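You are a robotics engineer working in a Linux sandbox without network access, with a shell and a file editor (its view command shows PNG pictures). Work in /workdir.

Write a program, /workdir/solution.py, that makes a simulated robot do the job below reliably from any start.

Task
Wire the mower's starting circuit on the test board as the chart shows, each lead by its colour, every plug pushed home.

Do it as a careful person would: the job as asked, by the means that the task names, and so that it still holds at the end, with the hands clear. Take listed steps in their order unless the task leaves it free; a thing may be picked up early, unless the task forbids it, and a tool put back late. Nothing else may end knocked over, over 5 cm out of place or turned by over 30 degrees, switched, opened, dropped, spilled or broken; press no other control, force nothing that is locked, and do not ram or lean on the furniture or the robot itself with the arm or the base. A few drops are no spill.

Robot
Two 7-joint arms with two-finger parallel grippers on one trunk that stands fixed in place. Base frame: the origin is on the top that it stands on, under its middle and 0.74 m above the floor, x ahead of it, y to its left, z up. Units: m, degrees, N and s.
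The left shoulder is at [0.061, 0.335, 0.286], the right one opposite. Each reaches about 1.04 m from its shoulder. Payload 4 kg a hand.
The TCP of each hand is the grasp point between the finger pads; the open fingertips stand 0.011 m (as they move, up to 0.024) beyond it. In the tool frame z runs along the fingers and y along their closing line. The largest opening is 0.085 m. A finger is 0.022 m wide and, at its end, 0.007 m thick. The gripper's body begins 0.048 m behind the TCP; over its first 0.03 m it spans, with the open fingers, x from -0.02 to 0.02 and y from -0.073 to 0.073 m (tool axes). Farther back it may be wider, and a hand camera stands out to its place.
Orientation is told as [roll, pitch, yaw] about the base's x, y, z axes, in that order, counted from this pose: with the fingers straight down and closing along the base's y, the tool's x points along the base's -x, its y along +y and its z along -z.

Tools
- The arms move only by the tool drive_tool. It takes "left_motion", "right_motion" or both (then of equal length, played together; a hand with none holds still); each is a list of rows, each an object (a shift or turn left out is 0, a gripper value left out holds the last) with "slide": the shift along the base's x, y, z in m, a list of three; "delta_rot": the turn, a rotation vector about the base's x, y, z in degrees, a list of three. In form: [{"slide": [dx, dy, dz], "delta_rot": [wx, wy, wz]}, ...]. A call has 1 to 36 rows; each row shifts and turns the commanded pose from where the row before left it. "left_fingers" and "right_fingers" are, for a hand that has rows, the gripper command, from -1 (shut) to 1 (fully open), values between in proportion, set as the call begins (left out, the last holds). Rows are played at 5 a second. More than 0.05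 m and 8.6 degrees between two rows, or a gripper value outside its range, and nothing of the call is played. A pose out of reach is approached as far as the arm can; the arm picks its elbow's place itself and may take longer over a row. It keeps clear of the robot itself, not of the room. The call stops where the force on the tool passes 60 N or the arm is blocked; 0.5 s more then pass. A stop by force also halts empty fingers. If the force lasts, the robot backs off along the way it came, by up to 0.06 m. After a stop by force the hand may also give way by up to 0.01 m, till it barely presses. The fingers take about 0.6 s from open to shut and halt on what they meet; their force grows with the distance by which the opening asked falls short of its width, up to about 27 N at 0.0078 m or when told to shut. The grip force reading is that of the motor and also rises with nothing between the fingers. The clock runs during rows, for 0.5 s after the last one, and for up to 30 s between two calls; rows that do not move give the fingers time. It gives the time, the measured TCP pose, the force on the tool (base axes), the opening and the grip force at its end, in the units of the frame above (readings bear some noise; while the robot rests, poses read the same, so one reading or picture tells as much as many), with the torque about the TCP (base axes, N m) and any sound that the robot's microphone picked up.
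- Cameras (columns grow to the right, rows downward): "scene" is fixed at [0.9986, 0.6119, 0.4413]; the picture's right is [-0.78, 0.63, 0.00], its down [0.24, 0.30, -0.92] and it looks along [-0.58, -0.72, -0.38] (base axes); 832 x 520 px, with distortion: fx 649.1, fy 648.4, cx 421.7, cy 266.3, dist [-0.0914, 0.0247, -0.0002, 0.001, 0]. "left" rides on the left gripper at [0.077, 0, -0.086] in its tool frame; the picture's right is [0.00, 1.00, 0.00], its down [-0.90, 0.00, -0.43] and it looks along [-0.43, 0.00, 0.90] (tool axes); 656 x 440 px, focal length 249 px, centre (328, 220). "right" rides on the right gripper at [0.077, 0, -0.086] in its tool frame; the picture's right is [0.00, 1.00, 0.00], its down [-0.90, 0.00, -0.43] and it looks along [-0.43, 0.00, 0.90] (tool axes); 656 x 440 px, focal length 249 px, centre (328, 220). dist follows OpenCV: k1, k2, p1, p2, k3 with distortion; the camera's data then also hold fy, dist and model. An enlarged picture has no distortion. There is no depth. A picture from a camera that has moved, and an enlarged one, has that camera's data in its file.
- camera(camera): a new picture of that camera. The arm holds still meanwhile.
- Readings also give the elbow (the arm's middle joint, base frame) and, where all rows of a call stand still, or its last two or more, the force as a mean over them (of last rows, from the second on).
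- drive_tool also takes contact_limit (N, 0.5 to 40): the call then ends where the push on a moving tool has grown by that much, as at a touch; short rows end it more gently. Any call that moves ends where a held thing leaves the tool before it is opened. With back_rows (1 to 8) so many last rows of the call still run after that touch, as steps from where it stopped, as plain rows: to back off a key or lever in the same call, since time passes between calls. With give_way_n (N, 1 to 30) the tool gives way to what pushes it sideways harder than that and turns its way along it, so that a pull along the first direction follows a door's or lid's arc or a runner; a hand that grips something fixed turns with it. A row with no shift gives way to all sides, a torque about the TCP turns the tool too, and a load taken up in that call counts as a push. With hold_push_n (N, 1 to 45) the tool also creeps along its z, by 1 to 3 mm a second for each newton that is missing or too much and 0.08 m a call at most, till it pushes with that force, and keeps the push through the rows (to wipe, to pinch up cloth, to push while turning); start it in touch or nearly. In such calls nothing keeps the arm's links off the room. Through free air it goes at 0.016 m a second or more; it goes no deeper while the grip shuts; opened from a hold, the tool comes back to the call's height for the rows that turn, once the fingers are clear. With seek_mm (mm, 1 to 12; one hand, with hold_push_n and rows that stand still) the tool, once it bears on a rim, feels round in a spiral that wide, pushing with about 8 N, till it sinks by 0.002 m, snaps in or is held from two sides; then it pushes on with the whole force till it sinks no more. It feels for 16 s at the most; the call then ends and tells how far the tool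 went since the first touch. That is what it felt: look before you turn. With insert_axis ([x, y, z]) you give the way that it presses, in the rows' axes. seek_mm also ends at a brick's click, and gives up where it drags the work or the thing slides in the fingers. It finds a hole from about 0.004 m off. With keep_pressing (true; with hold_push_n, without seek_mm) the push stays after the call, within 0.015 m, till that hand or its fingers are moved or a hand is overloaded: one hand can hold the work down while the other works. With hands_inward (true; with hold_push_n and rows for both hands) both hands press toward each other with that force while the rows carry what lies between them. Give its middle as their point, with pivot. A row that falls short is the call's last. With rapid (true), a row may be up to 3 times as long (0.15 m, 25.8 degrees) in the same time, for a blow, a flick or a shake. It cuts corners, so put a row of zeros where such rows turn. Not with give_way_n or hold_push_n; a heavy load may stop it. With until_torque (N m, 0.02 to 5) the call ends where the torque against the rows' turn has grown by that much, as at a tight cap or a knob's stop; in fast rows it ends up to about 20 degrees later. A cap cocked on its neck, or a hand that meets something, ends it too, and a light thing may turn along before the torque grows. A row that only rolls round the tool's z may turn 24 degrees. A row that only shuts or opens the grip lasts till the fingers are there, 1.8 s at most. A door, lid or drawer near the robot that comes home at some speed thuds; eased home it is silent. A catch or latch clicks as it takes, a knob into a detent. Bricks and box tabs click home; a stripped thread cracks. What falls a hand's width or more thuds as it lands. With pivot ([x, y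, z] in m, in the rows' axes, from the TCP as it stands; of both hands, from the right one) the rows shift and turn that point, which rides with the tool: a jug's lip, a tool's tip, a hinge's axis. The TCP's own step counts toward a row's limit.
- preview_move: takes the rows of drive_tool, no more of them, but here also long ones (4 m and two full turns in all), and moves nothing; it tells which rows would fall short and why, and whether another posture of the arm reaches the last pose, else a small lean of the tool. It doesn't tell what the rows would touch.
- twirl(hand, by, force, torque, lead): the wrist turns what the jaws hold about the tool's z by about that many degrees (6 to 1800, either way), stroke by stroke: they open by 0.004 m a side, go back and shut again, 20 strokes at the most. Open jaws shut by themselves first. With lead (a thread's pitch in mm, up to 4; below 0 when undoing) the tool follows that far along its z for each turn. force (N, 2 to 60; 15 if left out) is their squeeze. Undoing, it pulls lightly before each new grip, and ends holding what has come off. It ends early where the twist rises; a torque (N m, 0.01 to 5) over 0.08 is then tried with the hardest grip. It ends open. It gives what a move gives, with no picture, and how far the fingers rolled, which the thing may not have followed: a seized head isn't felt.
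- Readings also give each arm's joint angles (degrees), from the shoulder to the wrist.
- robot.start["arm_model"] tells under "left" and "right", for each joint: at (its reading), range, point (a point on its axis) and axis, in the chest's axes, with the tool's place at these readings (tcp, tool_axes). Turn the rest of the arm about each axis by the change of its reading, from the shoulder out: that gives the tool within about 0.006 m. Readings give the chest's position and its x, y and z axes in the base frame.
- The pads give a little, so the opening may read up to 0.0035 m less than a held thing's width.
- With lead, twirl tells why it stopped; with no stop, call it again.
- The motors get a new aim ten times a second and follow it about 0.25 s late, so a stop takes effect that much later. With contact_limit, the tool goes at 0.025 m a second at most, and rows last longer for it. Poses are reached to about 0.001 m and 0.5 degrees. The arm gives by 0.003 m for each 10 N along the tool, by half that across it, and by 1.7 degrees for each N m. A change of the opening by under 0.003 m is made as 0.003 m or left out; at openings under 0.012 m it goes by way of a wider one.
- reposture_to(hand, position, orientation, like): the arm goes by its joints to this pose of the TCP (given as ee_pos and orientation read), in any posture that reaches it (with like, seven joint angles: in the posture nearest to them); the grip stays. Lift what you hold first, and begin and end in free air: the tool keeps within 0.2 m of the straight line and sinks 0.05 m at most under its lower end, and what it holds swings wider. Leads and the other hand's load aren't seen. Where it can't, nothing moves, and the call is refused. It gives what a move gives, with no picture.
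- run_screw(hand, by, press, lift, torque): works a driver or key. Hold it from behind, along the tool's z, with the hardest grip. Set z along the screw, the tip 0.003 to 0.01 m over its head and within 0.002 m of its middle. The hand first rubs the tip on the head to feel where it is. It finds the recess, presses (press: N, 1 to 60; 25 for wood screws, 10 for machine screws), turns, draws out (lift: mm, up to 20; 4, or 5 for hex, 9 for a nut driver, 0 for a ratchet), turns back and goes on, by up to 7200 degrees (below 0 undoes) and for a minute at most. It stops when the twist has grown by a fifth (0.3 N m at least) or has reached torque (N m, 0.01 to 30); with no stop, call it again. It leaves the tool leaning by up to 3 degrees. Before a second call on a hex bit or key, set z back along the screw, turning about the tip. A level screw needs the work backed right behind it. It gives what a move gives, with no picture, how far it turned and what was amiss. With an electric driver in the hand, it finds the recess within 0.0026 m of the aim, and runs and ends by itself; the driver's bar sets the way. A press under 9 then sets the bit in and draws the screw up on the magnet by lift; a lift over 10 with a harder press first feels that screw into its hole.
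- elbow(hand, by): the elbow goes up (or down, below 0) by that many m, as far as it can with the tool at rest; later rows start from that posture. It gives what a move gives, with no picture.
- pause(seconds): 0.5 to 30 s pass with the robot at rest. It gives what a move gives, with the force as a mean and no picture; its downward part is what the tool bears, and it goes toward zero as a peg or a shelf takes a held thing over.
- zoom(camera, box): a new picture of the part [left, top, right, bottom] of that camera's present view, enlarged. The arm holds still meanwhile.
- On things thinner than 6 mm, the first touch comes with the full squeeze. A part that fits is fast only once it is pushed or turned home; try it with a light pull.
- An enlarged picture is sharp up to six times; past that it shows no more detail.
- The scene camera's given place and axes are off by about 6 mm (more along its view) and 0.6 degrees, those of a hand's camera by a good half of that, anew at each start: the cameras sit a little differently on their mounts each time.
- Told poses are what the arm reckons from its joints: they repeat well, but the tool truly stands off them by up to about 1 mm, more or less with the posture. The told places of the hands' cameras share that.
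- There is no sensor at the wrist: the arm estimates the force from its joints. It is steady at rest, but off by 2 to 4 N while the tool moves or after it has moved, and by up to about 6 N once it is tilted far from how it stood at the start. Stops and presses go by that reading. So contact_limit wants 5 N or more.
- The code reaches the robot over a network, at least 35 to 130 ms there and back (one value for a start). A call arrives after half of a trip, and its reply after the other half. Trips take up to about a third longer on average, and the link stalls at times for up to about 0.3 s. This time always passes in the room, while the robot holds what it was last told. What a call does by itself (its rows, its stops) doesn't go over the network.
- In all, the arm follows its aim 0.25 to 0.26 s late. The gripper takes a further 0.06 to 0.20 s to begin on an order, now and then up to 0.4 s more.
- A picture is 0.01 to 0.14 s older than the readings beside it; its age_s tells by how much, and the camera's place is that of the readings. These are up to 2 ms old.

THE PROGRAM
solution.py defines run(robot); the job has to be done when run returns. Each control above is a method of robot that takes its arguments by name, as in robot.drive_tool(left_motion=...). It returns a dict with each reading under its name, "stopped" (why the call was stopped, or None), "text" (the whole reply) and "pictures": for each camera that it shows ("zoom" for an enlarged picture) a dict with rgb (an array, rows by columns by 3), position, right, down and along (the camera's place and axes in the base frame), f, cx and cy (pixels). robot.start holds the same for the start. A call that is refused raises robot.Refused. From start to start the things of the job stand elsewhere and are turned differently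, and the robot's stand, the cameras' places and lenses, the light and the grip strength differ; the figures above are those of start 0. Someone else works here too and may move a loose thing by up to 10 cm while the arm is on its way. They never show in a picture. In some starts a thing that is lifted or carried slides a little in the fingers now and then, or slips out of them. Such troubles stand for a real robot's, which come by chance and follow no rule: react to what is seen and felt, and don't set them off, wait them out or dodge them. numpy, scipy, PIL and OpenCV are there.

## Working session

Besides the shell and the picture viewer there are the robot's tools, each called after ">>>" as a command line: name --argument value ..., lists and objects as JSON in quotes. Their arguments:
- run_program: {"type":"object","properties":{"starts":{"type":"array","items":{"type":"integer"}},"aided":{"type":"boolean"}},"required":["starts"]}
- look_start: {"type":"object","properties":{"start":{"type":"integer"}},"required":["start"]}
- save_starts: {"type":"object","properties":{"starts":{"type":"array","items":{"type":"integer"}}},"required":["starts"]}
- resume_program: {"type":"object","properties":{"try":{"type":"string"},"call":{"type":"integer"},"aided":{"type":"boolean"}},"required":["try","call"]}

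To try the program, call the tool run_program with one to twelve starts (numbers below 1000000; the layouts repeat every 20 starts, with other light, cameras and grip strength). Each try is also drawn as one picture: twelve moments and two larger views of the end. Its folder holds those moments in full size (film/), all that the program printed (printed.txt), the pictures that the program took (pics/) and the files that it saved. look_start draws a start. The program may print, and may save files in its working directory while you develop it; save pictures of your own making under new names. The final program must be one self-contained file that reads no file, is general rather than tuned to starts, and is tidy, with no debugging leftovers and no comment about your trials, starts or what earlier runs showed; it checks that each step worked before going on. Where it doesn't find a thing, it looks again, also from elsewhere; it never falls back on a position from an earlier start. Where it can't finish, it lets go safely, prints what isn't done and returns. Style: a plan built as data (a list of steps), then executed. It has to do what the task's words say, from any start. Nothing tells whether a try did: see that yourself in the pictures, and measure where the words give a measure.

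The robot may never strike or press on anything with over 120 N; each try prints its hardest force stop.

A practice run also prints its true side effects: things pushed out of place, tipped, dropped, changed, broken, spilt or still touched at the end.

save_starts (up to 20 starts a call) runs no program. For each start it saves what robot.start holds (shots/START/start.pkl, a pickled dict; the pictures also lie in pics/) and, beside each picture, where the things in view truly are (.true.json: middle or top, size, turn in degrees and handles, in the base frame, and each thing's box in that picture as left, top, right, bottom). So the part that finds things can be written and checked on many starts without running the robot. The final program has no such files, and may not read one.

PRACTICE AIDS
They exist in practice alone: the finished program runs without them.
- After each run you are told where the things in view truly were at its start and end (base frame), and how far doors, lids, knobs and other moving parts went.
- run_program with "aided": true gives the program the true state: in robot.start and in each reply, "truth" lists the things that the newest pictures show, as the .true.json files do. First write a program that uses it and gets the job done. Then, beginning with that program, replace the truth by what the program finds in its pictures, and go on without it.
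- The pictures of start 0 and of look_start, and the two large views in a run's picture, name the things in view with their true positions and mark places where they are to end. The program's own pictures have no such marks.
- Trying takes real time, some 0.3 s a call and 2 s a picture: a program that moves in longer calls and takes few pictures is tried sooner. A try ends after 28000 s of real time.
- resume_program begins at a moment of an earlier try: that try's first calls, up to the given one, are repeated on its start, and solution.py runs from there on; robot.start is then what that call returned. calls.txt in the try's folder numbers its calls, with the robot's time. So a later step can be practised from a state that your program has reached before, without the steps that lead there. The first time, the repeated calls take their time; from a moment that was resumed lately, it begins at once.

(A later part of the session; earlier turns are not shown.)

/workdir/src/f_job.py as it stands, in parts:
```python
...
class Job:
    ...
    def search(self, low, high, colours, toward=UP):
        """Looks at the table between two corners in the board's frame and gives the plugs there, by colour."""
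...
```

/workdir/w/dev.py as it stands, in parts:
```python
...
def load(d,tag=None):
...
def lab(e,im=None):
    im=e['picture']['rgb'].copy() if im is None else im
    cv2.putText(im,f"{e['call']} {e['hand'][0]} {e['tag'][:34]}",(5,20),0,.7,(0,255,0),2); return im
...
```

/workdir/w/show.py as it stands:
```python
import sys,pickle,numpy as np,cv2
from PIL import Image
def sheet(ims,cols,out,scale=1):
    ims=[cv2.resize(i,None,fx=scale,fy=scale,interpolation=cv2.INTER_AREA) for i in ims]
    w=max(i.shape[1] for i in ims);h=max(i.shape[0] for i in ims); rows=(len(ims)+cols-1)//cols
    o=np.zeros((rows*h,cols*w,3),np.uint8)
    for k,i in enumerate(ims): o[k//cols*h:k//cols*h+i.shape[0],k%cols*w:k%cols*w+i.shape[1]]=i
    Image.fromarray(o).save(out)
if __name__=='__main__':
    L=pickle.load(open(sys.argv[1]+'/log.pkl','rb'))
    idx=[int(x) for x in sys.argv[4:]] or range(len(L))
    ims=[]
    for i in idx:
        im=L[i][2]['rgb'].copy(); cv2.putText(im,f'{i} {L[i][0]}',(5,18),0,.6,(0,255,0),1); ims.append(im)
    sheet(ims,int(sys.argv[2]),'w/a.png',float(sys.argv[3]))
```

View /workdir/w/a.png

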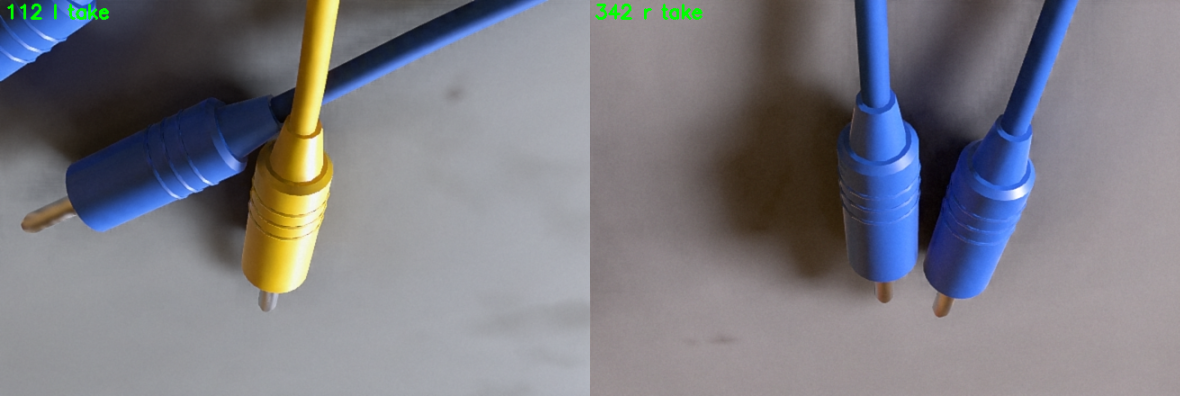

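```bash
cd /workdir && for s in 10 0 14; do echo "#### $s"; cut -c1-170 runs/015_start$s/notes.txt | sed -n '/survey/,$p' | grep -E 'move|TROUBLE|push|seated 0\.|==|peck|spot' | sed -E 's/stopped in row.*//; s/\[[^]]*\] \[[^]]*\] (0\.[0-9]+|0) (None|snap)/\1 \2/' ; done | head -220
```

```text
#### 10
[42 t100] == survey the table
[56 t121] == wire the yellow lead
[60 t134] move right solenoid COIL True [0.261, -0.041, 0.006, -20.0, 1.0, 15.0, 180.0] [0.156, -0.446, 0.087, -15.0, 90.0, 15.0, 180.0]
[82 t169] peck 0 0 depth 0.001906
[85 t174] peck 3 0 depth 0.002139
[88 t178] peck -3 0 depth 0.003218
[91 t183] peck 6 0 depth 0.002302
[94 t187] peck -6 0 depth 0.003298
[97 t192] peck 8 0 depth 0.002557
[100 t197] peck -8 0 depth 0.001982
[103 t202] peck 0 0.0016 depth 0.005758
[104 t205] push 15 0.012 None 
[108 t213] push 36 0.0028 None 
[111 t217] seated 0.6725 [-0.0001  0.0005  0.0076]
[116 t224] move right switch START False [0.227, -0.194, 0.006, 62.0, -0.0, -25.0, 0.0] [0.393, -0.539, 0.006, -22.0, 0.0, -25.0, 0.0]
[128 t244] to spot 3.12 [0.393, -0.539, 0.006, -22.0, 0.0, -27.0, 0.0]
[144 t269] move right switch START True [0.391, -0.538, 0.006, -37.0, -0.0, 15.0, 180.0] [0.266, -0.588, 0.067, 15.0, 90.0, 15.0, 180.0]
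[167 t309] peck 0 0 depth 0.005928
[168 t312] push 15 0.012 None 
[172 t322] push 36 0.0028 snap 
[175 t324] seated 0.6533 [-0.0002  0.001   0.0009]
[176 t326] == wire the red lead
[181 t332] move right battery + True [0.276, -0.912, 0.006, -29.0, -2.0, 30.0, 180.0] [0.161, -0.601, 0.113, 15.0, 90.0, 30.0, 180.0]
[204 t368] peck 0 0 depth 0.006471
[205 t371] push 15 0.012 snap 
[208 t374] seated 0.6695 [0.0003 0.0007 0.0016]
[213 t384] move right solenoid IN True [0.23, -0.767, 0.006, -27.0, -1.0, 15.0, 180.0] [0.156, -0.4, 0.087, -30.0, 90.0, 15.0, 180.0]
[224 t400] TROUBLE the fingers shut to 0.0000 m, which isn't a plug alone
[230 t411] move right solenoid IN True [0.23, -0.764, 0.006, -24.0, -1.0, 15.0, 180.0] [0.156, -0.4, 0.087, -30.0, 90.0, 15.0, 180.0]
[242 t434] TROUBLE the fingers shut to 0.0000 m, which isn't a plug alone
[247 t441] move right solenoid IN False [0.231, -0.765, 0.006, -44.0, 1.0, 0.0, 0.0] [0.332, -0.799, 0.006, -34.0, 0.0, 0.0, 0.0]
[259 t465] TROUBLE the fingers shut to 0.0000 m, which isn't a plug alone
[264 t471] move right solenoid IN False [0.226, -0.759, 0.006, -34.0, 0.0, 0.0, 0.0] [0.312, -0.819, 0.006, -55.0, 0.0, 0.0, 0.0]
[275 t489] TROUBLE the fingers shut to 0.0000 m, which isn't a plug alone
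[275 t489] TROUBLE the fingers shut to 0.0000 m, which isn't a plug alone
[275 t489] == wire the blue lead
[281 t499] move right motor + False [0.28, -0.263, 0.006, 6.0, 1.0, -25.0, 0.0] [0.374, 0.001, 0.006, 67.0, 0.0, -25.0, 0.0]
[294 t523] to spot 2.33 [0.374, 0.001, 0.006, 67.0, 0.0, -27.0, 0.0]
[311 t550] move right motor + True [0.373, 0.003, 0.006, 61.0, 0.0, 23.0, 180.0] [0.266, -0.447, 0.067, -45.0, 90.0, 23.0, 180.0]
[335 t585] peck 0 0 depth 0.005572
[336 t588] push 15 0.012 None 
[340 t597] push 36 0.0071 snap 
[343 t601] seated 0.6732 [0.0005 0.0005 0.0051]
[354 t613] TROUBLE no way was found to handle its plug
[358 t624] TROUBLE no way was found to handle its plug
[361 t630] TROUBLE no way was found to handle its plug
[365 t639] TROUBLE no way was found to handle its plug
[365 t639] TROUBLE no way was found to handle its plug
[365 t639] == wire the black lead
[388 t668] move right motor - True [0.187, -0.721, 0.006, 140.0, 1.0, 48.0, 0.0] [0.266, -0.493, 0.067, 15.0, 90.0, 48.0, 0.0]
[402 t698] TROUBLE the fingers shut to 0.0032 m, which isn't a plug alone
[423 t740] move right battery - True [0.238, -0.754, 0.006, -18.0, 0.0, 15.0, 180.0] [0.16, -0.669, 0.113, -15.0, 90.0, 15.0, 180.0]
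[434 t769] TROUBLE the fingers shut to 0.0000 m, which isn't a plug alone
[452 t788] move right battery - True [0.208, -0.734, 0.006, 149.0, 1.0, 37.0, 180.0] [0.16, -0.669, 0.113, 30.0, 90.0, 37.0, 180.0]
[464 t813] TROUBLE the fingers shut to 0.0000 m, which isn't a plug alone
[469 t820] move right motor - False [0.235, -0.748, 0.006, -19.0, -2.0, 0.0, 180.0] [0.372, -0.879, 0.006, -37.0, 0.0, 0.0, 180.0]
[478 t845] TROUBLE its plug isn't where it was seen
[478 t845] TROUBLE its plug isn't where it was seen
#### 0
[43 t97] == survey the table
[59 t130] == wire the yellow lead
[65 t152] move right solenoid COIL True [0.448, 0.325, 0.006, 9.0, 0.0, 37.0, 180.0] [0.356, -0.046, 0.087, -15.0, 90.0, 37.0, 180.0]
[91 t199] peck 0 0 depth 0.005014
[92 t202] push 15 0.0119 snap 
[95 t206] seated 0.5658 [-0.0001  0.     -0.0035]
[103 t224] move left switch START True [0.417, 0.204, 0.006, 56.0, -0.0, 41.0, 0.0] [0.466, -0.188, 0.067, 45.0, 90.0, 41.0, 0.0]
[127 t269] peck 0 0 depth 0.00152
[130 t274] peck 3 0 depth 0.002058
[133 t278] peck -3 0 depth 0.0006994
[136 t284] peck 6 0 depth 0.001202
[139 t288] peck -6 0 depth 0.0009063
[142 t293] peck 8 0 depth 0.0009447
[145 t298] peck -8 0 depth 0.001146
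[148 t303] peck 0 0.0016 depth 0.0009
[151 t308] peck 0 -0.0016 depth 0.004461
[152 t312] push 15 0.0116 None 
[156 t325] push 36 0.0073 snap 
[159 t328] seated 0.6917 [-0.0007  0.0003  0.0001]
[160 t330] == wire the red lead
[167 t343] move right battery + True [0.543, -0.52, 0.006, 25.0, -1.0, 41.0, 0.0] [0.361, -0.201, 0.113, 30.0, 90.0, 41.0, 0.0]
[191 t385] peck 0 0 depth 0.007709
[192 t388] push 15 0.0116 snap 
[195 t392] seated 0.6329 [-0.0003 -0.0007  0.0014]
[199 t399] move left solenoid IN True [0.475, -0.402, 0.006, -39.0, -0.0, 41.0, 0.0] [0.356, -0.0, 0.087, 0.0, 90.0, 41.0, 0.0]
[226 t445] peck 0 0 depth 0.004594
[227 t448] push 15 0.0116 None 
[231 t459] push 36 0.0073 snap 
[234 t462] seated 0.6481 [-0.0005  0.0009 -0.0004]
[235 t466] == wire the blue lead
[240 t473] move right solenoid OUT True [0.429, 0.143, 0.006, -13.0, -2.0, 30.0, 180.0] [0.356, 0.046, 0.087, -15.0, 90.0, 30.0, 180.0]
[267 t520] peck 0 0 depth 0.0044
[268 t523] push 15 0.0119 None 
[272 t534] push 36 0.0043 snap 
[275 t537] seated 0.7911 [ 0.0005 -0.0001  0.0017]
[279 t544] move right motor + True [0.383, 0.14, 0.006, 37.0, -0.0, 15.0, 180.0] [0.466, -0.047, 0.067, -60.0, 90.0, 15.0, 180.0]
[302 t579] peck 0 0 depth 0.005075
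[303 t583] push 15 0.0116 None 
[307 t593] push 36 0 None 
[310 t596] seated 0.6557 [ 0.0002 -0.      0.0065]
[311 t598] == wire the black lead
[314 t601] move right battery - True [0.544, -0.36, 0.006, -15.0, 0.0, 15.0, 180.0] [0.361, -0.269, 0.113, -90.0, 90.0, 15.0, 180.0]
[337 t637] peck 0 0 depth 0.0055
[338 t641] push 15 0.0116 snap 
[341 t644] seated 0.5901 [-0.0001  0.0005 -0.0022]
[345 t650] move right motor - True [0.475, -0.36, 0.006, -4.0, -0.0, 23.0, 180.0] [0.466, -0.093, 0.067, -30.0, 90.0, 23.0, 180.0]
[369 t687] peck 0 0 depth 0.003228
[372 t692] peck 3 0 depth 0.003517
[373 t695] push 15 0.0119 None 
[377 t707] push 36 0 None None
[380 t711] seated 0.2801 [ 0.0001 -0.0002 -0.0036]
#### 14
[43 t103] == survey the table
[57 t125] == wire the yellow lead
[67 t144] move right solenoid COIL True [0.342, -0.079, 0.006, 23.0, 0.0, 15.0, 180.0] [0.156, -0.446, 0.087, -30.0, 90.0, 15.0, 180.0]
[91 t180] peck 0 0 depth 0.005872
[92 t183] push 15 0.0122 None 
[96 t193] push 36 0.0053 snap 
[99 t196] seated 0.5848 [-0.0005  0.0004  0.0002]
[111 t209] TROUBLE no way was found to handle its plug
[114 t217] TROUBLE no way was found to handle its plug
[117 t223] TROUBLE no way was found to handle its plug
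[121 t235] TROUBLE no way was found to handle its plug
[121 t235] TROUBLE no way was found to handle its plug
[121 t235] == wire the red lead
[125 t242] move right battery + True [0.268, -0.915, 0.006, -12.0, 1.0, 15.0, 180.0] [0.161, -0.601, 0.113, 15.0, 90.0, 15.0, 180.0]
[148 t275] peck 0 0 depth 0.005534
[149 t278] push 15 0.0122 None 
[153 t288] push 36 0.0072 snap 
[156 t290] seated 0.679 [0.0002 0.     0.0015]
[161 t301] move right solenoid IN True [0.257, -0.819, 0.006, -41.0, -0.0, 30.0, 180.0] [0.156, -0.4, 0.087, -0.0, 90.0, 30.0, 180.0]
[185 t335] peck 0 0 depth 0.005675
[186 t338] push 15 0.0122 None 
[190 t347] push 36 0.0042 snap 
[193 t350] seated 0.557 [ 0.0001 -0.      0.0024]
[194 t352] == wire the blue lead
[204 t360] move left solenoid OUT True [0.186, -0.12, 0.006, 28.0, 0.0, 30.0, 180.0] [0.156, -0.354, 0.087, 15.0, 90.0, 30.0, 180.0]
[233 t413] peck 0 0 depth 0.004324
[234 t418] push 15 0.0122 snap 
[237 t421] seated 0.8105 [0.0006 0.0005 0.0017]
[242 t427] TROUBLE no way was found to handle its plug
[245 t431] TROUBLE no way was found to handle its plug
[261 t458] TROUBLE no way was found to handle its plug
[299 t512] TROUBLE no loose blue plug was found
[299 t512] TROUBLE no loose blue plug was found
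[299 t512] == wire the black lead
[303 t522] move right battery - True [0.365, -0.762, 0.006, -4.0, -1.0, 23.0, 180.0] [0.161, -0.669, 0.113, 30.0, 90.0, 23.0, 180.0]
[327 t564] peck 0 0 depth 0.001647
[330 t568] peck 3 0 depth 0.001962
[333 t573] peck -3 0 depth 0.005539
[334 t576] push 15 0.0122 None 
[338 t585] push 36 0.0072 snap 
[341 t588] seated 0.4963 [ 0.0001 -0.0002 -0.0007]
[346 t598] move right motor - True [0.301, -0.8, 0.006, -16.0, -0.0, 23.0, 180.0] [0.266, -0.494, 0.067, -0.0, 90.0, 23.0, 180.0]
[369 t629] peck 0 0 depth 0.005538
[370 t632] push 15 0.0118 None 
[374 t642] push 36 0.0049 snap 
[377 t645] seated 0.49 [-0.0001 -0.0003 -0.002 ]
```

View /workdir/runs/015_start0/film.png

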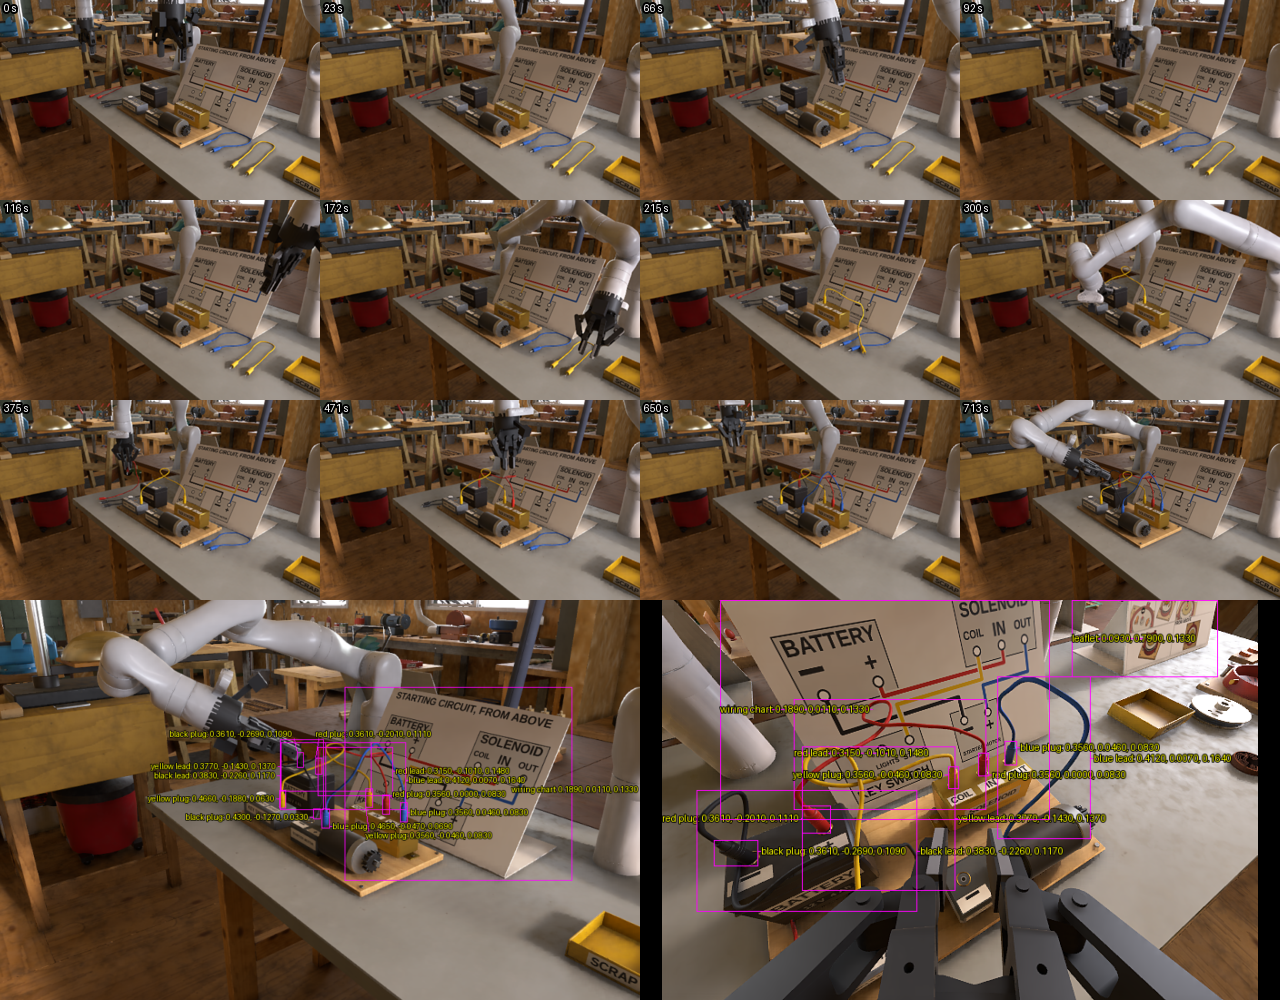

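```bash
cd /workdir && f(){ grep -E "^($2) " runs/015_start$1/moves.txt | sed -E 's/ q\[.*\]  / /; s/\{"(left|right) joints[^]]*\](, )?//; s/the force on the tool changed.*got/FORCE/' | cut -c1-200; echo; }; f 10 '33[3-9]|34[0-2]'; f 10 '10[3-9]|110'; f 0 '19[0-4]'; f 0 '30[2-9]'; f 0 '36[7-9]|37[0-9]'; python3 - <<'E'
import sys; sys.path.insert(0,'w')
from dev import *
for s,col in ((0,'red'),(10,'blue'),(10,'yellow')):
    L=load(f'runs/015_start{s}'); last=None; out=[]
    for e in L:
        T=[t for t in e['truth'] or [] if t['name']==col+' plug' and t.get('tilt',0)<5 and t['centre'][2]<0.12]
        for t in T: out.append((tuple(t['centre']),e['call']))
    seen=set()
    print(s,col,[ (c,k) for c,k in out if not (c in seen or seen.add(c))])
E
```

```text
334 t581.8 drive right [0.2811, -0.4635, 0.0966] [2.8, 67.8, -42.4] F[0.3, -2.0, -1.8] op 0.012 34.6  }
335 t585.0 drive right [0.2802, -0.463, 0.0872] [3.2, 68.1, -42.1] F[-1.1, 1.4, 3.0] op 0.012 35.1  }
336 t588.4 drive right [0.2804, -0.4627, 0.0799] [2.5, 68.1, -42.6] F[-1.5, 0.4, -3.7] op 0.012 34.7 stopped in row 14 (right hand): FORCE"}
337 t589.9 drive right [0.2809, -0.4633, 0.0802] [2.0, 67.7, -43.1] F[-1.1, -1.0, -2.2] op 0.0223 0.1  }
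338 t591.7 drive right [0.278, -0.4596, 0.1052] [2.1, 67.6, -43.0] F[-1.6, -1.3, -2.6] op 0.0223 0.0  }
339 t593.2 drive right [0.2777, -0.4587, 0.1049] [2.2, 67.7, -42.9] F[-1.0, -1.6, -2.1] op 0.0069 34.4  }
340 t597.2 drive right [0.2788, -0.4597, 0.1029] [3.3, 69.9, -41.9] F[-1.1, -1.1, 1.8] op 0.0071 34.3 stopped in row 17 (right hand): FORCE"}
341 t599.1 drive right [0.2787, -0.4596, 0.103] [3.3, 69.8, -41.9] F[-1.1, -1.5, -2.4] op 0.0221 0.1  }
342 t600.7 drive right [0.2992, -0.4801, 0.1276] [3.3, 69.8, -41.9] F[-0.2, -2.5, -1.5] op 0.0221 0.0  }

103 t202.0 drive right [0.1782, -0.4522, 0.1046] [2.7, 76.1, -12.4] F[-4.4, -3.5, 1.9] op 0.012 35.2  }
104 t205.0 drive right [0.1782, -0.452, 0.0988] [2.7, 76.1, -12.3] F[-3.0, -0.8, 1.0] op 0.012 34.6 stopped in row 12 (right hand): FORCE"}
105 t206.4 drive right [0.1792, -0.4516, 0.0988] [3.9, 75.7, -11.1] F[-1.9, -1.1, -0.8] op 0.0216 0.1  }
106 t207.9 drive right [0.1753, -0.4515, 0.1225] [4.0, 75.7, -11.1] F[-0.9, -1.7, -1.8] op 0.0216 0.1  }
107 t209.3 drive right [0.1761, -0.4517, 0.1229] [3.8, 75.6, -11.2] F[0.9, -1.1, 0.7] op 0.0032 31.3  }
108 t213.3 drive right [0.1768, -0.4519, 0.1219] [4.4, 77.5, -10.4] F[2.4, -1.6, 2.6] op 0.0028 30.5 stopped in row 18 (right hand): FORCE"}
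109 t215.3 drive right [0.1772, -0.452, 0.1219] [4.4, 77.5, -10.4] F[-0.6, -0.6, -0.7] op 0.0221 0.0  }
110 t216.9 drive right [0.2046, -0.4597, 0.1419] [4.3, 77.4, -10.6] F[-1.5, -1.4, -1.3] op 0.0221 0.1  }

190 t381.7 drive right [0.376, -0.1858, 0.145] [-0.1, -48.8, -134.8] F[-0.4, -0.8, 1.4] op 0.0116 26.7  }
191 t384.9 drive right [0.3758, -0.1861, 0.1345] [-0.1, -49.2, -134.8] F[-2.2, -1.6, 4.3] op 0.0116 26.6  }
192 t387.9 drive right [0.3754, -0.1862, 0.1289] [0.6, -48.7, -135.4] F[-1.1, -1.3, -7.0] op 0.0116 26.9 stopped in row 12 (right hand): FORCE"}
193 t389.8 drive right [0.3754, -0.1863, 0.1294] [0.6, -48.6, -135.4] F[-0.7, -0.3, 0.7] op 0.0215 0.0  }
194 t391.6 drive right [0.3913, -0.1694, 0.1661] [0.6, -48.6, -135.4] F[1.2, 0.7, 2.0] op 0.0215 0.1  }

302 t579.4 drive right [0.4769, -0.0654, 0.0823] [-2.3, 77.8, -62.1] F[4.4, -1.0, 8.4] op 0.0116 26.9  }
303 t582.9 drive right [0.477, -0.0654, 0.0768] [-2.7, 77.8, -62.2] F[3.7, 1.6, 2.9] op 0.0116 26.9 stopped in row 14 (right hand): FORCE"}
304 t584.3 drive right [0.4769, -0.0655, 0.0766] [-2.8, 77.8, -62.8] F[4.5, -0.3, 2.6] op 0.0215 0.1  }
305 t585.9 drive right [0.4767, -0.0649, 0.101] [-2.8, 77.8, -62.8] F[6.4, 1.1, -0.2] op 0.0215 0.0  }
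306 t587.6 drive right [0.4775, -0.066, 0.101] [-2.9, 77.7, -63.0] F[5.4, -2.6, 2.0] op 0.0 17.7  }
307 t592.6 drive right [0.4789, -0.0662, 0.1007] [-0.4, 79.4, -60.0] F[4.4, -2.3, 3.4] op 0.0 21.8 stopped in row 22 (right hand): FORCE"}
308 t594.0 drive right [0.4789, -0.0657, 0.0997] [-0.4, 79.4, -59.9] F[5.5, 1.1, 1.5] op 0.0221 0.1  }
309 t595.6 drive right [0.4939, -0.0914, 0.1206] [-0.3, 79.3, -59.9] F[4.3, 0.8, 2.0] op 0.0221 0.1  }

368 t683.6 drive right [0.4854, -0.1045, 0.0981] [-0.1, 64.4, -30.3] F[4.0, -0.8, 2.6] op 0.0119 26.6  }
369 t687.1 drive right [0.4852, -0.1043, 0.0919] [-0.1, 64.3, -30.1] F[3.2, 0.6, 2.0] op 0.0119 27.5 stopped in row 13 (right hand): FORCE"}
370 t688.1 drive right [0.4851, -0.1051, 0.0982] [-0.1, 64.3, -30.2] F[1.9, 0.1, 1.4] op 0.0119 27.0  }
371 t688.9 drive right [0.4846, -0.1044, 0.0988] [0.1, 61.6, -30.0] F[3.4, 0.6, 0.8] op 0.0119 27.1  }
372 t692.1 drive right [0.485, -0.1037, 0.0926] [0.1, 61.7, -30.0] F[2.9, -0.2, 1.7] op 0.0119 26.7 stopped in row 13 (right hand): FORCE"}
373 t694.6 drive right [0.4853, -0.1036, 0.0926] [0.2, 61.5, -29.6] F[3.3, -0.1, 1.6] op 0.0119 27.1 stopped in row 9 (right hand): FORCE"}
374 t696.0 drive right [0.4853, -0.1037, 0.0926] [0.2, 61.6, -29.6] F[3.5, -0.2, 0.6] op 0.0215 0.1  }
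375 t697.4 drive right [0.4788, -0.1006, 0.1065] [0.2, 61.6, -29.6] F[3.2, -0.9, 1.1] op 0.0215 0.1  }
376 t699.0 drive right [0.4788, -0.1008, 0.1065] [0.2, 61.6, -29.6] F[2.6, -0.6, 1.0] op 0.0 21.9  }
377 t706.7 drive right [0.4785, -0.0964, 0.0824] [1.5, 62.4, -28.5] F[2.4, 5.1, 21.2] op 0.0 21.8  }
378 t709.0 drive right [0.4782, -0.0962, 0.0826] [1.3, 62.6, -28.7] F[1.7, -1.0, 4.1] op 0.0221 0.1  }
379 t710.6 drive right [0.5018, -0.114, 0.1004] [0.4, 61.5, -29.7] F[4.0, -0.2, -0.7] op 0.0221 0.0  }

0 red [((0.361, -0.201, 0.111), 195), ((0.357, -0.001, 0.11), 224), ((0.356, 0.0, 0.083), 234)]
10 blue [((0.267, -0.448, 0.104), 331), ((0.267, -0.449, 0.091), 333), ((0.266, -0.447, 0.067), 343)]
10 yellow [((0.158, -0.447, 0.111), 80), ((0.156, -0.446, 0.088), 111), ((0.265, -0.588, 0.105), 163), ((0.268, -0.589, 0.091), 165), ((0.266, -0.588, 0.063), 175)]
```

```bash
cd /workdir && for s in 0 1 10 14; do grep -B1 -h -E 'heard' runs/015_start$s/moves.txt | sed -E 's/ q\[.*\]  / /; s/\{"(left|right) joints[^]]*\](, )?//; s/\(.*got//; s/drive //' | grep -v '^--' | cut -c1-170 | paste - - | awk '{print $1,$6,$8,$14,"|",$(NF>30?21:20),$0}' | cut -c1-20 >/dev/null; done; grep -h heard runs/015_start*/moves.txt | grep -o "'heard.*" | sort | uniq -c; sed -n '336,341p' runs/015_start10/calls.txt | cut -c1-300; python3 - <<'E'
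import re,glob
for s in (0,1,10,14):
    L=open(f'/workdir/runs/015_start{s}/moves.txt').read().split('\n')
    R=[]
    for l in L:
        m=re.match(r'(\d+) t\S+ \S+ (\S+) (\[.*?\]) (\[.*?\]) F(\[.*?\]) op (\S+)',l)
        if m: R.append((int(m[1]),eval(m[3]),eval(m[4]),eval(m[5]),float(m[6]),l))
    N=open(f'/workdir/runs/015_start{s}/notes.txt').read()
    for m in re.finditer(r'\[(\d+) t\d+\] push (\d+)',N):
        i=[k for k,r in enumerate(R) if r[0]==int(m[1])][0]
        a,b,c=R[i-1],R[i],R[i+1]
        row=re.search(r'row (\d+)',b[5])
        print(s,m[1],m[2],'row',row and row[1],'dz',round((b[1][2]-a[1][2])*1000,1),'dpitch',round(b[2][1]-a[2][1],1),'F',a[3][2],b[3][2],c[3][2],'op',a[4],b[4],'after open dz',round((c[1][2]-b[1][2])*1000,1),'snap' if 'snap' in b[5] else '')
E
```

```text
      1 'heard': 'snap', 'stopped in row 12 (right hand)': "the force on the tool changed by as much as was asked; the commanded pose now lies on the row's line, as far along as the tool got"}
      1 'heard': 'snap', 'stopped in row 14 (right hand)': "the force on the tool changed by as much as was asked; the commanded pose now lies on the row's line, as far along as the tool got"}
      1 'heard': 'snap', 'stopped in row 15 (left hand)': "the force on the tool changed by as much as was asked; the commanded pose now lies on the row's line, as far along as the tool got"}
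      1 'heard': 'snap', 'stopped in row 15 (right hand)': "the force on the tool changed by as much as was asked; the commanded pose now lies on the row's line, as far along as the tool got"}
      1 'heard': 'snap', 'stopped in row 16 (right hand)': "the force on the tool changed by as much as was asked; the commanded pose now lies on the row's line, as far along as the tool got"}
      2 'heard': 'snap', 'stopped in row 17 (right hand)': "the force on the tool changed by as much as was asked; the commanded pose now lies on the row's line, as far along as the tool got"}
      1 'heard': 'snap', 'stopped in row 18 (right hand)': "the force on the tool changed by as much as was asked; the commanded pose now lies on the row's line, as far along as the tool got"}
      1 'heard': 'snap', 'stopped in row 20 (right hand)': "the force on the tool changed by as much as was asked; the commanded pose now lies on the row's line, as far along as the tool got"}
      2 'heard': 'snap', 'stopped in row 21 (right hand)': "the force on the tool changed by as much as was asked; the commanded pose now lies on the row's line, as far along as the tool got"}
      1 'heard': 'snap', 'stopped in row 22 (left hand)': "the force on the tool changed by as much as was asked; the commanded pose now lies on the row's line, as far along as the tool got"}
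      1 'heard': 'snap', 'stopped in row 22 (right hand)': "the force on the tool changed by as much as was asked; the commanded pose now lies on the row's line, as far along as the tool got"}
      1 'heard': 'snap', 'stopped in row 23 (right hand)': "the force on the tool changed by as much as was asked; the commanded pose now lies on the row's line, as far along as the tool got"}
      1 'heard': 'snap', 'stopped in row 24 (right hand)': "the force on the tool changed by as much as was asked; the commanded pose now lies on the row's line, as far along as the tool got"}
      1 'heard': 'snap', 'stopped in row 25 (left hand)': "the force on the tool changed by as much as was asked; the commanded pose now lies on the row's line, as far along as the tool got"}
      1 'heard': 'snap', 'stopped in row 25 (right hand)': "the force on the tool changed by as much as was asked; the commanded pose now lies on the row's line, as far along as the tool got"}
      2 'heard': 'snap', 'stopped in row 27 (right hand)': "the force on the tool changed by as much as was asked; the commanded pose now lies on the row's line, as far along as the tool got"}
      1 'heard': 'snap', 'stopped in row 33 (left hand)': "the force on the tool changed by as much as was asked; the commanded pose now lies on the row's line, as far along as the tool got"}
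336 588.4 s drive_tool
337 589.9 s drive_tool
338 591.7 s drive_tool
339 593.2 s drive_tool
340 597.2 s drive_tool
341 599.1 s drive_tool
0 92 15 row 16 dz -9.2 dpitch 0.5 F 7.4 3.9 2.6 op 0.0119 0.0119 after open dz 0.0 snap
0 152 15 row 19 dz -6.2 dpitch -0.2 F 3.8 2.7 1.3 op 0.0116 0.0116 after open dz -0.1 
0 156 36 row 33 dz -4.8 dpitch -1.0 F -0.4 2.2 1.2 op 0.0073 0.0073 after open dz -0.3 snap
0 192 15 row 12 dz -5.6 dpitch 0.5 F 4.3 -7.0 0.7 op 0.0116 0.0116 after open dz 0.5 snap
0 227 15 row 12 dz -3.6 dpitch 0.3 F 6.1 2.3 0.5 op 0.0116 0.0116 after open dz -0.4 
0 231 36 row 25 dz -6.0 dpitch -0.1 F 2.0 2.6 1.8 op 0.0076 0.0073 after open dz 0.0 snap
0 268 15 row 14 dz -4.6 dpitch 0.4 F -2.4 1.8 0.9 op 0.0119 0.0119 after open dz 0.3 
0 272 36 row 27 dz -6.7 dpitch 1.1 F 4.0 3.4 0.4 op 0.005 0.0043 after open dz -0.8 snap
0 303 15 row 14 dz -5.5 dpitch 0.0 F 8.4 2.9 2.6 op 0.0116 0.0116 after open dz -0.2 
0 307 36 row 22 dz -0.3 dpitch 1.7 F 2.0 3.4 1.5 op 0.0 0.0 after open dz -1.0 
0 338 15 row 17 dz -9.8 dpitch 0.1 F 7.2 2.4 0.4 op 0.0116 0.0116 after open dz -0.3 snap
0 373 15 row 9 dz 0.0 dpitch -0.2 F 1.7 1.6 0.6 op 0.0119 0.0119 after open dz 0.0 
0 377 36 row None dz -24.1 dpitch 0.8 F 1.0 21.2 4.1 op 0.0 0.0 after open dz 0.2 
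1 91 15 row 12 dz -5.1 dpitch -0.3 F 6.1 0.9 -0.4 op 0.012 0.012 after open dz -0.3 
1 95 36 row 24 dz -5.8 dpitch -0.5 F -0.1 0.9 -0.1 op 0.0068 0.0072 after open dz 0.1 snap
1 182 15 row 16 dz -3.5 dpitch 0.5 F 4.6 3.3 2.6 op 0.0116 0.0116 after open dz -0.4 
1 186 36 row None dz -22.2 dpitch 0.9 F 1.9 21.7 3.8 op 0.0 0.0 after open dz 0.1 
1 222 15 row 15 dz -6.8 dpitch 0.2 F 5.1 0.2 -0.6 op 0.012 0.012 after open dz 0.1 snap
1 324 15 row 11 dz -3.0 dpitch 0.2 F 4.7 0.9 -0.4 op 0.0116 0.0116 after open dz 0.1 
1 328 36 row 27 dz -6.8 dpitch 1.8 F 2.3 2.6 -0.7 op 0.0056 0.0052 after open dz -0.9 snap
1 439 15 row 17 dz -9.2 dpitch 0.6 F 5.0 0.2 -1.8 op 0.012 0.012 after open dz 0.3 
1 443 36 row 23 dz -6.0 dpitch 1.8 F 0.1 1.3 0.4 op 0.0072 0.0076 after open dz -0.1 snap
1 482 15 row 15 dz -8.3 dpitch 0.2 F 6.0 -3.1 2.8 op 0.0116 0.0116 after open dz 0.0 snap
10 104 15 row 12 dz -5.8 dpitch 0.0 F 1.9 1.0 -0.8 op 0.012 0.012 after open dz 0.0 
10 108 36 row 18 dz -1.0 dpitch 1.9 F 0.7 2.6 -0.7 op 0.0032 0.0028 after open dz 0.0 
10 168 15 row 12 dz -4.2 dpitch 0.2 F 2.1 0.9 -0.6 op 0.012 0.012 after open dz -0.4 
10 172 36 row 25 dz -7.5 dpitch 1.6 F 3.0 2.8 -1.5 op 0.0032 0.0028 after open dz -1.1 snap
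10 205 15 row 14 dz -6.8 dpitch 0.2 F 2.8 2.1 1.0 op 0.012 0.012 after open dz 0.1 snap
10 336 15 row 14 dz -7.3 dpitch 0.0 F 3.0 -3.7 -2.2 op 0.012 0.012 after open dz 0.3 
10 340 36 row 17 dz -2.0 dpitch 2.2 F -2.1 1.8 -2.4 op 0.0069 0.0071 after open dz 0.1 snap
14 92 15 row 11 dz -5.0 dpitch 0.1 F 7.1 0.3 0.2 op 0.0122 0.0122 after open dz -0.2 
14 96 36 row 21 dz -6.1 dpitch 1.7 F 3.2 0.9 -0.2 op 0.0057 0.0053 after open dz 0.0 snap
14 149 15 row 13 dz -4.9 dpitch 0.5 F 4.0 3.3 1.4 op 0.0122 0.0122 after open dz 0.1 
14 153 36 row 21 dz -5.9 dpitch 1.7 F 1.2 1.6 0.9 op 0.0072 0.0072 after open dz 0.0 snap
14 186 15 row 12 dz -8.5 dpitch -0.4 F 6.5 -4.6 1.8 op 0.0122 0.0122 after open dz 0.1 
14 190 36 row 18 dz -3.1 dpitch 0.7 F 0.2 6.0 1.9 op 0.0053 0.0042 after open dz 0.1 snap
14 234 15 row 22 dz -10.4 dpitch 0.3 F 3.5 1.1 -0.9 op 0.0122 0.0122 after open dz -0.5 snap
14 334 15 row 13 dz -6.5 dpitch 0.2 F 5.3 4.1 2.9 op 0.0122 0.0122 after open dz 0.0 
14 338 36 row 20 dz -4.3 dpitch 1.6 F 1.3 2.6 2.6 op 0.0072 0.0072 after open dz -1.1 snap
14 370 15 row 12 dz -4.1 dpitch -0.2 F 5.9 3.1 1.7 op 0.0118 0.0118 after open dz -0.5 
14 374 36 row 22 dz -6.6 dpitch 0.4 F 2.1 6.6 2.6 op 0.0061 0.0049 after open dz 0.0 snap
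```

```bash
cd /workdir && grep -l -E 'seek_mm|hold_push' runs/*/solution.py w/*.py 2>/dev/null; grep -h -E 'seek_mm|hold_push' runs/*/solution.py | sort | uniq | cut -c1-220; ls w; for r in runs/00[4-8]_start0 runs/01[01]_start0; do echo $r; grep -h -i -E 'seek|felt|spiral|push' $r/printed.txt | cut -c1-260 | head -5; done
```

```text
R.pkl
a.png
b.png
ba.pkl
ba.py
c.pkl
dev.py
iktest.py
lib0.py
map_10.png
map_14.png
map_29.png
map_t1.png
model.py
mont.py
prof.py
r.png
sc0.png
sc1.png
sc2.png
sc3.png
sc4.png
show.py
t1.py
t10.py
t2.py
t3.py
t4.py
t5.py
t6.py
t7.py
t8.py
t9.py
util.py
wire.py
runs/004_start0
runs/005_start0
runs/006_start0
runs/007_start0
runs/008_start0
runs/010_start0
runs/011_start0
```

```bash
cd /workdir && python3 - <<'E'
import sys; sys.path.insert(0,'w')
from dev import *
ims=[]
for s,calls in ((10,(78,80,111,343)),(0,(195,310,125,365,367))):
    for e in load(f'runs/015_start{s}'):
        if e['call'] in calls: ims.append(lab(e))
sheet(ims,3,'w/a.png',0.72)
E
```

```text
(no output)
```

View /workdir/w/a.png

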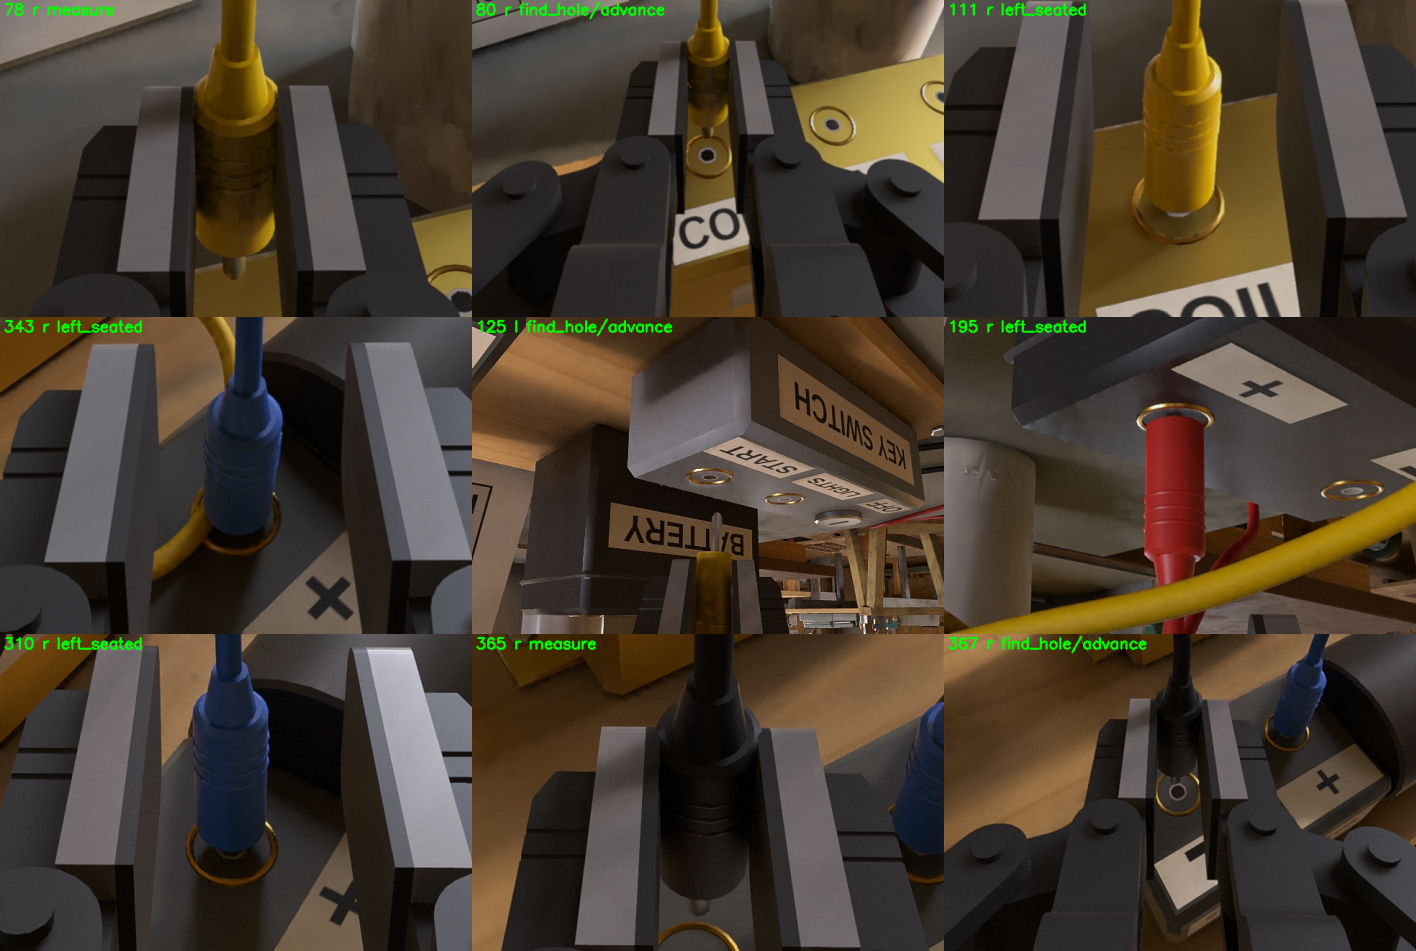

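```bash
cd /workdir && sed -n '1,75p' src/b_vision.py; grep -n '^def \|^class ' src/b_vision.py; sed -n '/^def measure_labels/,/^def calibrate/p;/^def board_shift/,/^def [a-z_]*(/p' src/b_vision.py
```

```text
# ---------------------------------------------------------------------------------------------
# Pictures
# ---------------------------------------------------------------------------------------------

class View:
    """A picture with its camera. mount is the camera's error: a shift and a turn in its own axes."""

    def __init__(self, picture, mount=np.zeros(6), cover=None):
        self.picture, self.cover = picture, cover
        self.rgb = np.asarray(picture["rgb"], np.float32)
        self.size = np.array(self.rgb.shape[1::-1])
        self.focal = np.array([picture["f"], picture.get("fy", picture["f"])])
        self.centre = np.array([picture["cx"], picture["cy"]])
        self.radial = picture["dist"][:2] if "dist" in picture else None
        self.remount(mount)

    def remount(self, mount):
        axes = np.array([self.picture[name] for name in ("right", "down", "along")], float)
        self.eye = self.picture["position"] + mount[:3] @ axes
        self.axes = Rotation.from_rotvec(mount[3:]).as_matrix().T @ axes
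        return self

    def project(self, points):
        local = (points - self.eye) @ self.axes.T
        flat = local[..., :2] / np.maximum(local[..., 2:], 1e-3)
        if self.radial is not None:
            r2 = np.minimum((flat ** 2).sum(-1, keepdims=True), 1.5)
            flat = flat * (1 + self.radial[0] * r2 + self.radial[1] * r2 ** 2)
        return flat * self.focal + self.centre

    def inside(self, pixels, border=2):
        return ((pixels > border) & (pixels < self.size - border)).all(-1)

    def sample(self, image, pixels):
        """The image's values at these pixels, interpolated."""
        flat = pixels.reshape(-1, 2).astype(np.float32) - 0.5
        count = len(flat)
        flat = np.resize(flat, (count // 4096 + 1, 4096, 2))
        values = cv2.remap(image, flat, None, cv2.INTER_LINEAR, borderMode=cv2.BORDER_REPLICATE)
        return values.reshape((-1,) + image.shape[2:])[:count].reshape(pixels.shape[:-1] + image.shape[2:])

    def shows(self, points):
        """Which points lie in the picture and not behind the hand's own fingers."""
        pixels = self.project(points)
        shown = self.inside(pixels)
        return shown if self.cover is None else shown & (self.sample(self.cover, pixels) < 0.5)

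    def cover_with(self, centres, radii):
        """Notes the part of the picture that these balls hide."""
        self.cover = np.zeros(self.rgb.shape[:2], np.float32)
        depths = (centres - self.eye) @ self.axes[2]
        for pixel, depth, radius in zip(self.project(centres), depths, radii):
            if depth > radius + 0.01:
                size = int(self.focal[0] * radius / depth * 1.15) + 2
                cv2.circle(self.cover, tuple(int(c) for c in pixel), size, 1.0, -1)


def blurred(image, sigma):
    return cv2.GaussianBlur(np.asarray(image, np.float32), (0, 0), sigma)


def correlation(samples, pattern):
    """Normalised correlation along the last axis."""
    return (unit(samples - samples.mean(-1, keepdims=True)) * unit(pattern - pattern.mean())).sum(-1)


def best_apart(poses, scores, count, apart=0.06):
    """The best few poses that lie apart from one another."""
    scores, best = scores.copy(), []
    while len(best) < count and scores.max() > -np.inf:
        best.append(poses[scores.argmax()])
        scores[np.linalg.norm(poses[:, :2] - best[-1][:2], axis=1) < apart] = -np.inf
    return best


5:class View:
58:def blurred(image, sigma):
62:def correlation(samples, pattern):
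67:def best_apart(poses, scores, count, apart=0.06):
82:def board_surface(step):
97:def guess_board(view, count=4):
126:def label_edges(sockets=SOCKETS):
136:def match_labels(view, poses, reach, sockets=SOCKETS):
154:def match_board(view, guess):
160:def match_near(view, board, sockets=SOCKETS, turn=0.0):
168:def trace_edges(view, image, points, normals, reach, least):
187:def measure_labels(view, board, reach=0.0015, sockets=SOCKETS):
197:def calibrate(board, mounts, stations):
216:def board_shift(view, board):
235:def chart_pattern(step):
254:def find_chart(view, near, reach, turn, step):
281:def read_chart(view, chart):
def measure_labels(view, board, reach=0.0015, sockets=SOCKETS):
    """The label edges that the picture shows: their board points, pixels and normals."""
    points, normals = label_edges(sockets)
    world = placed(board, points)
    found, pixels, across = trace_edges(view, blurred(view.rgb[..., 2], 0.7), world,
                                        normals @ spin(2, board[2]).T, reach, 6)
    found &= ~hidden_by_board(board, view.eye, world)
    return points[found], pixels[found], across[found]


def calibrate(board, mounts, stations):
def board_shift(view, board):
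    """How far the board seems shifted in this picture, because the arm stands a little off its told pose."""
    shift = np.zeros(3)
    for reach in (0.0025, 0.0012):
        view.eye = view.eye - shift
        points, pixels, across = measure_labels(view, board, reach)
        view.eye = view.eye + shift

        def residuals(x):
            miss = ((view.project(placed(board, points) + x) - pixels) * across).sum(-1) / 2
            return np.r_[x / 0.0007, miss / (1 + (miss / 0.5) ** 2) ** 0.35]

        if len(points) > 10:
            shift = least_squares(residuals, shift, x_scale=1e-3).x
    return shift


# ---- the chart -------------------------------------------------------------------------------

def chart_pattern(step):
```

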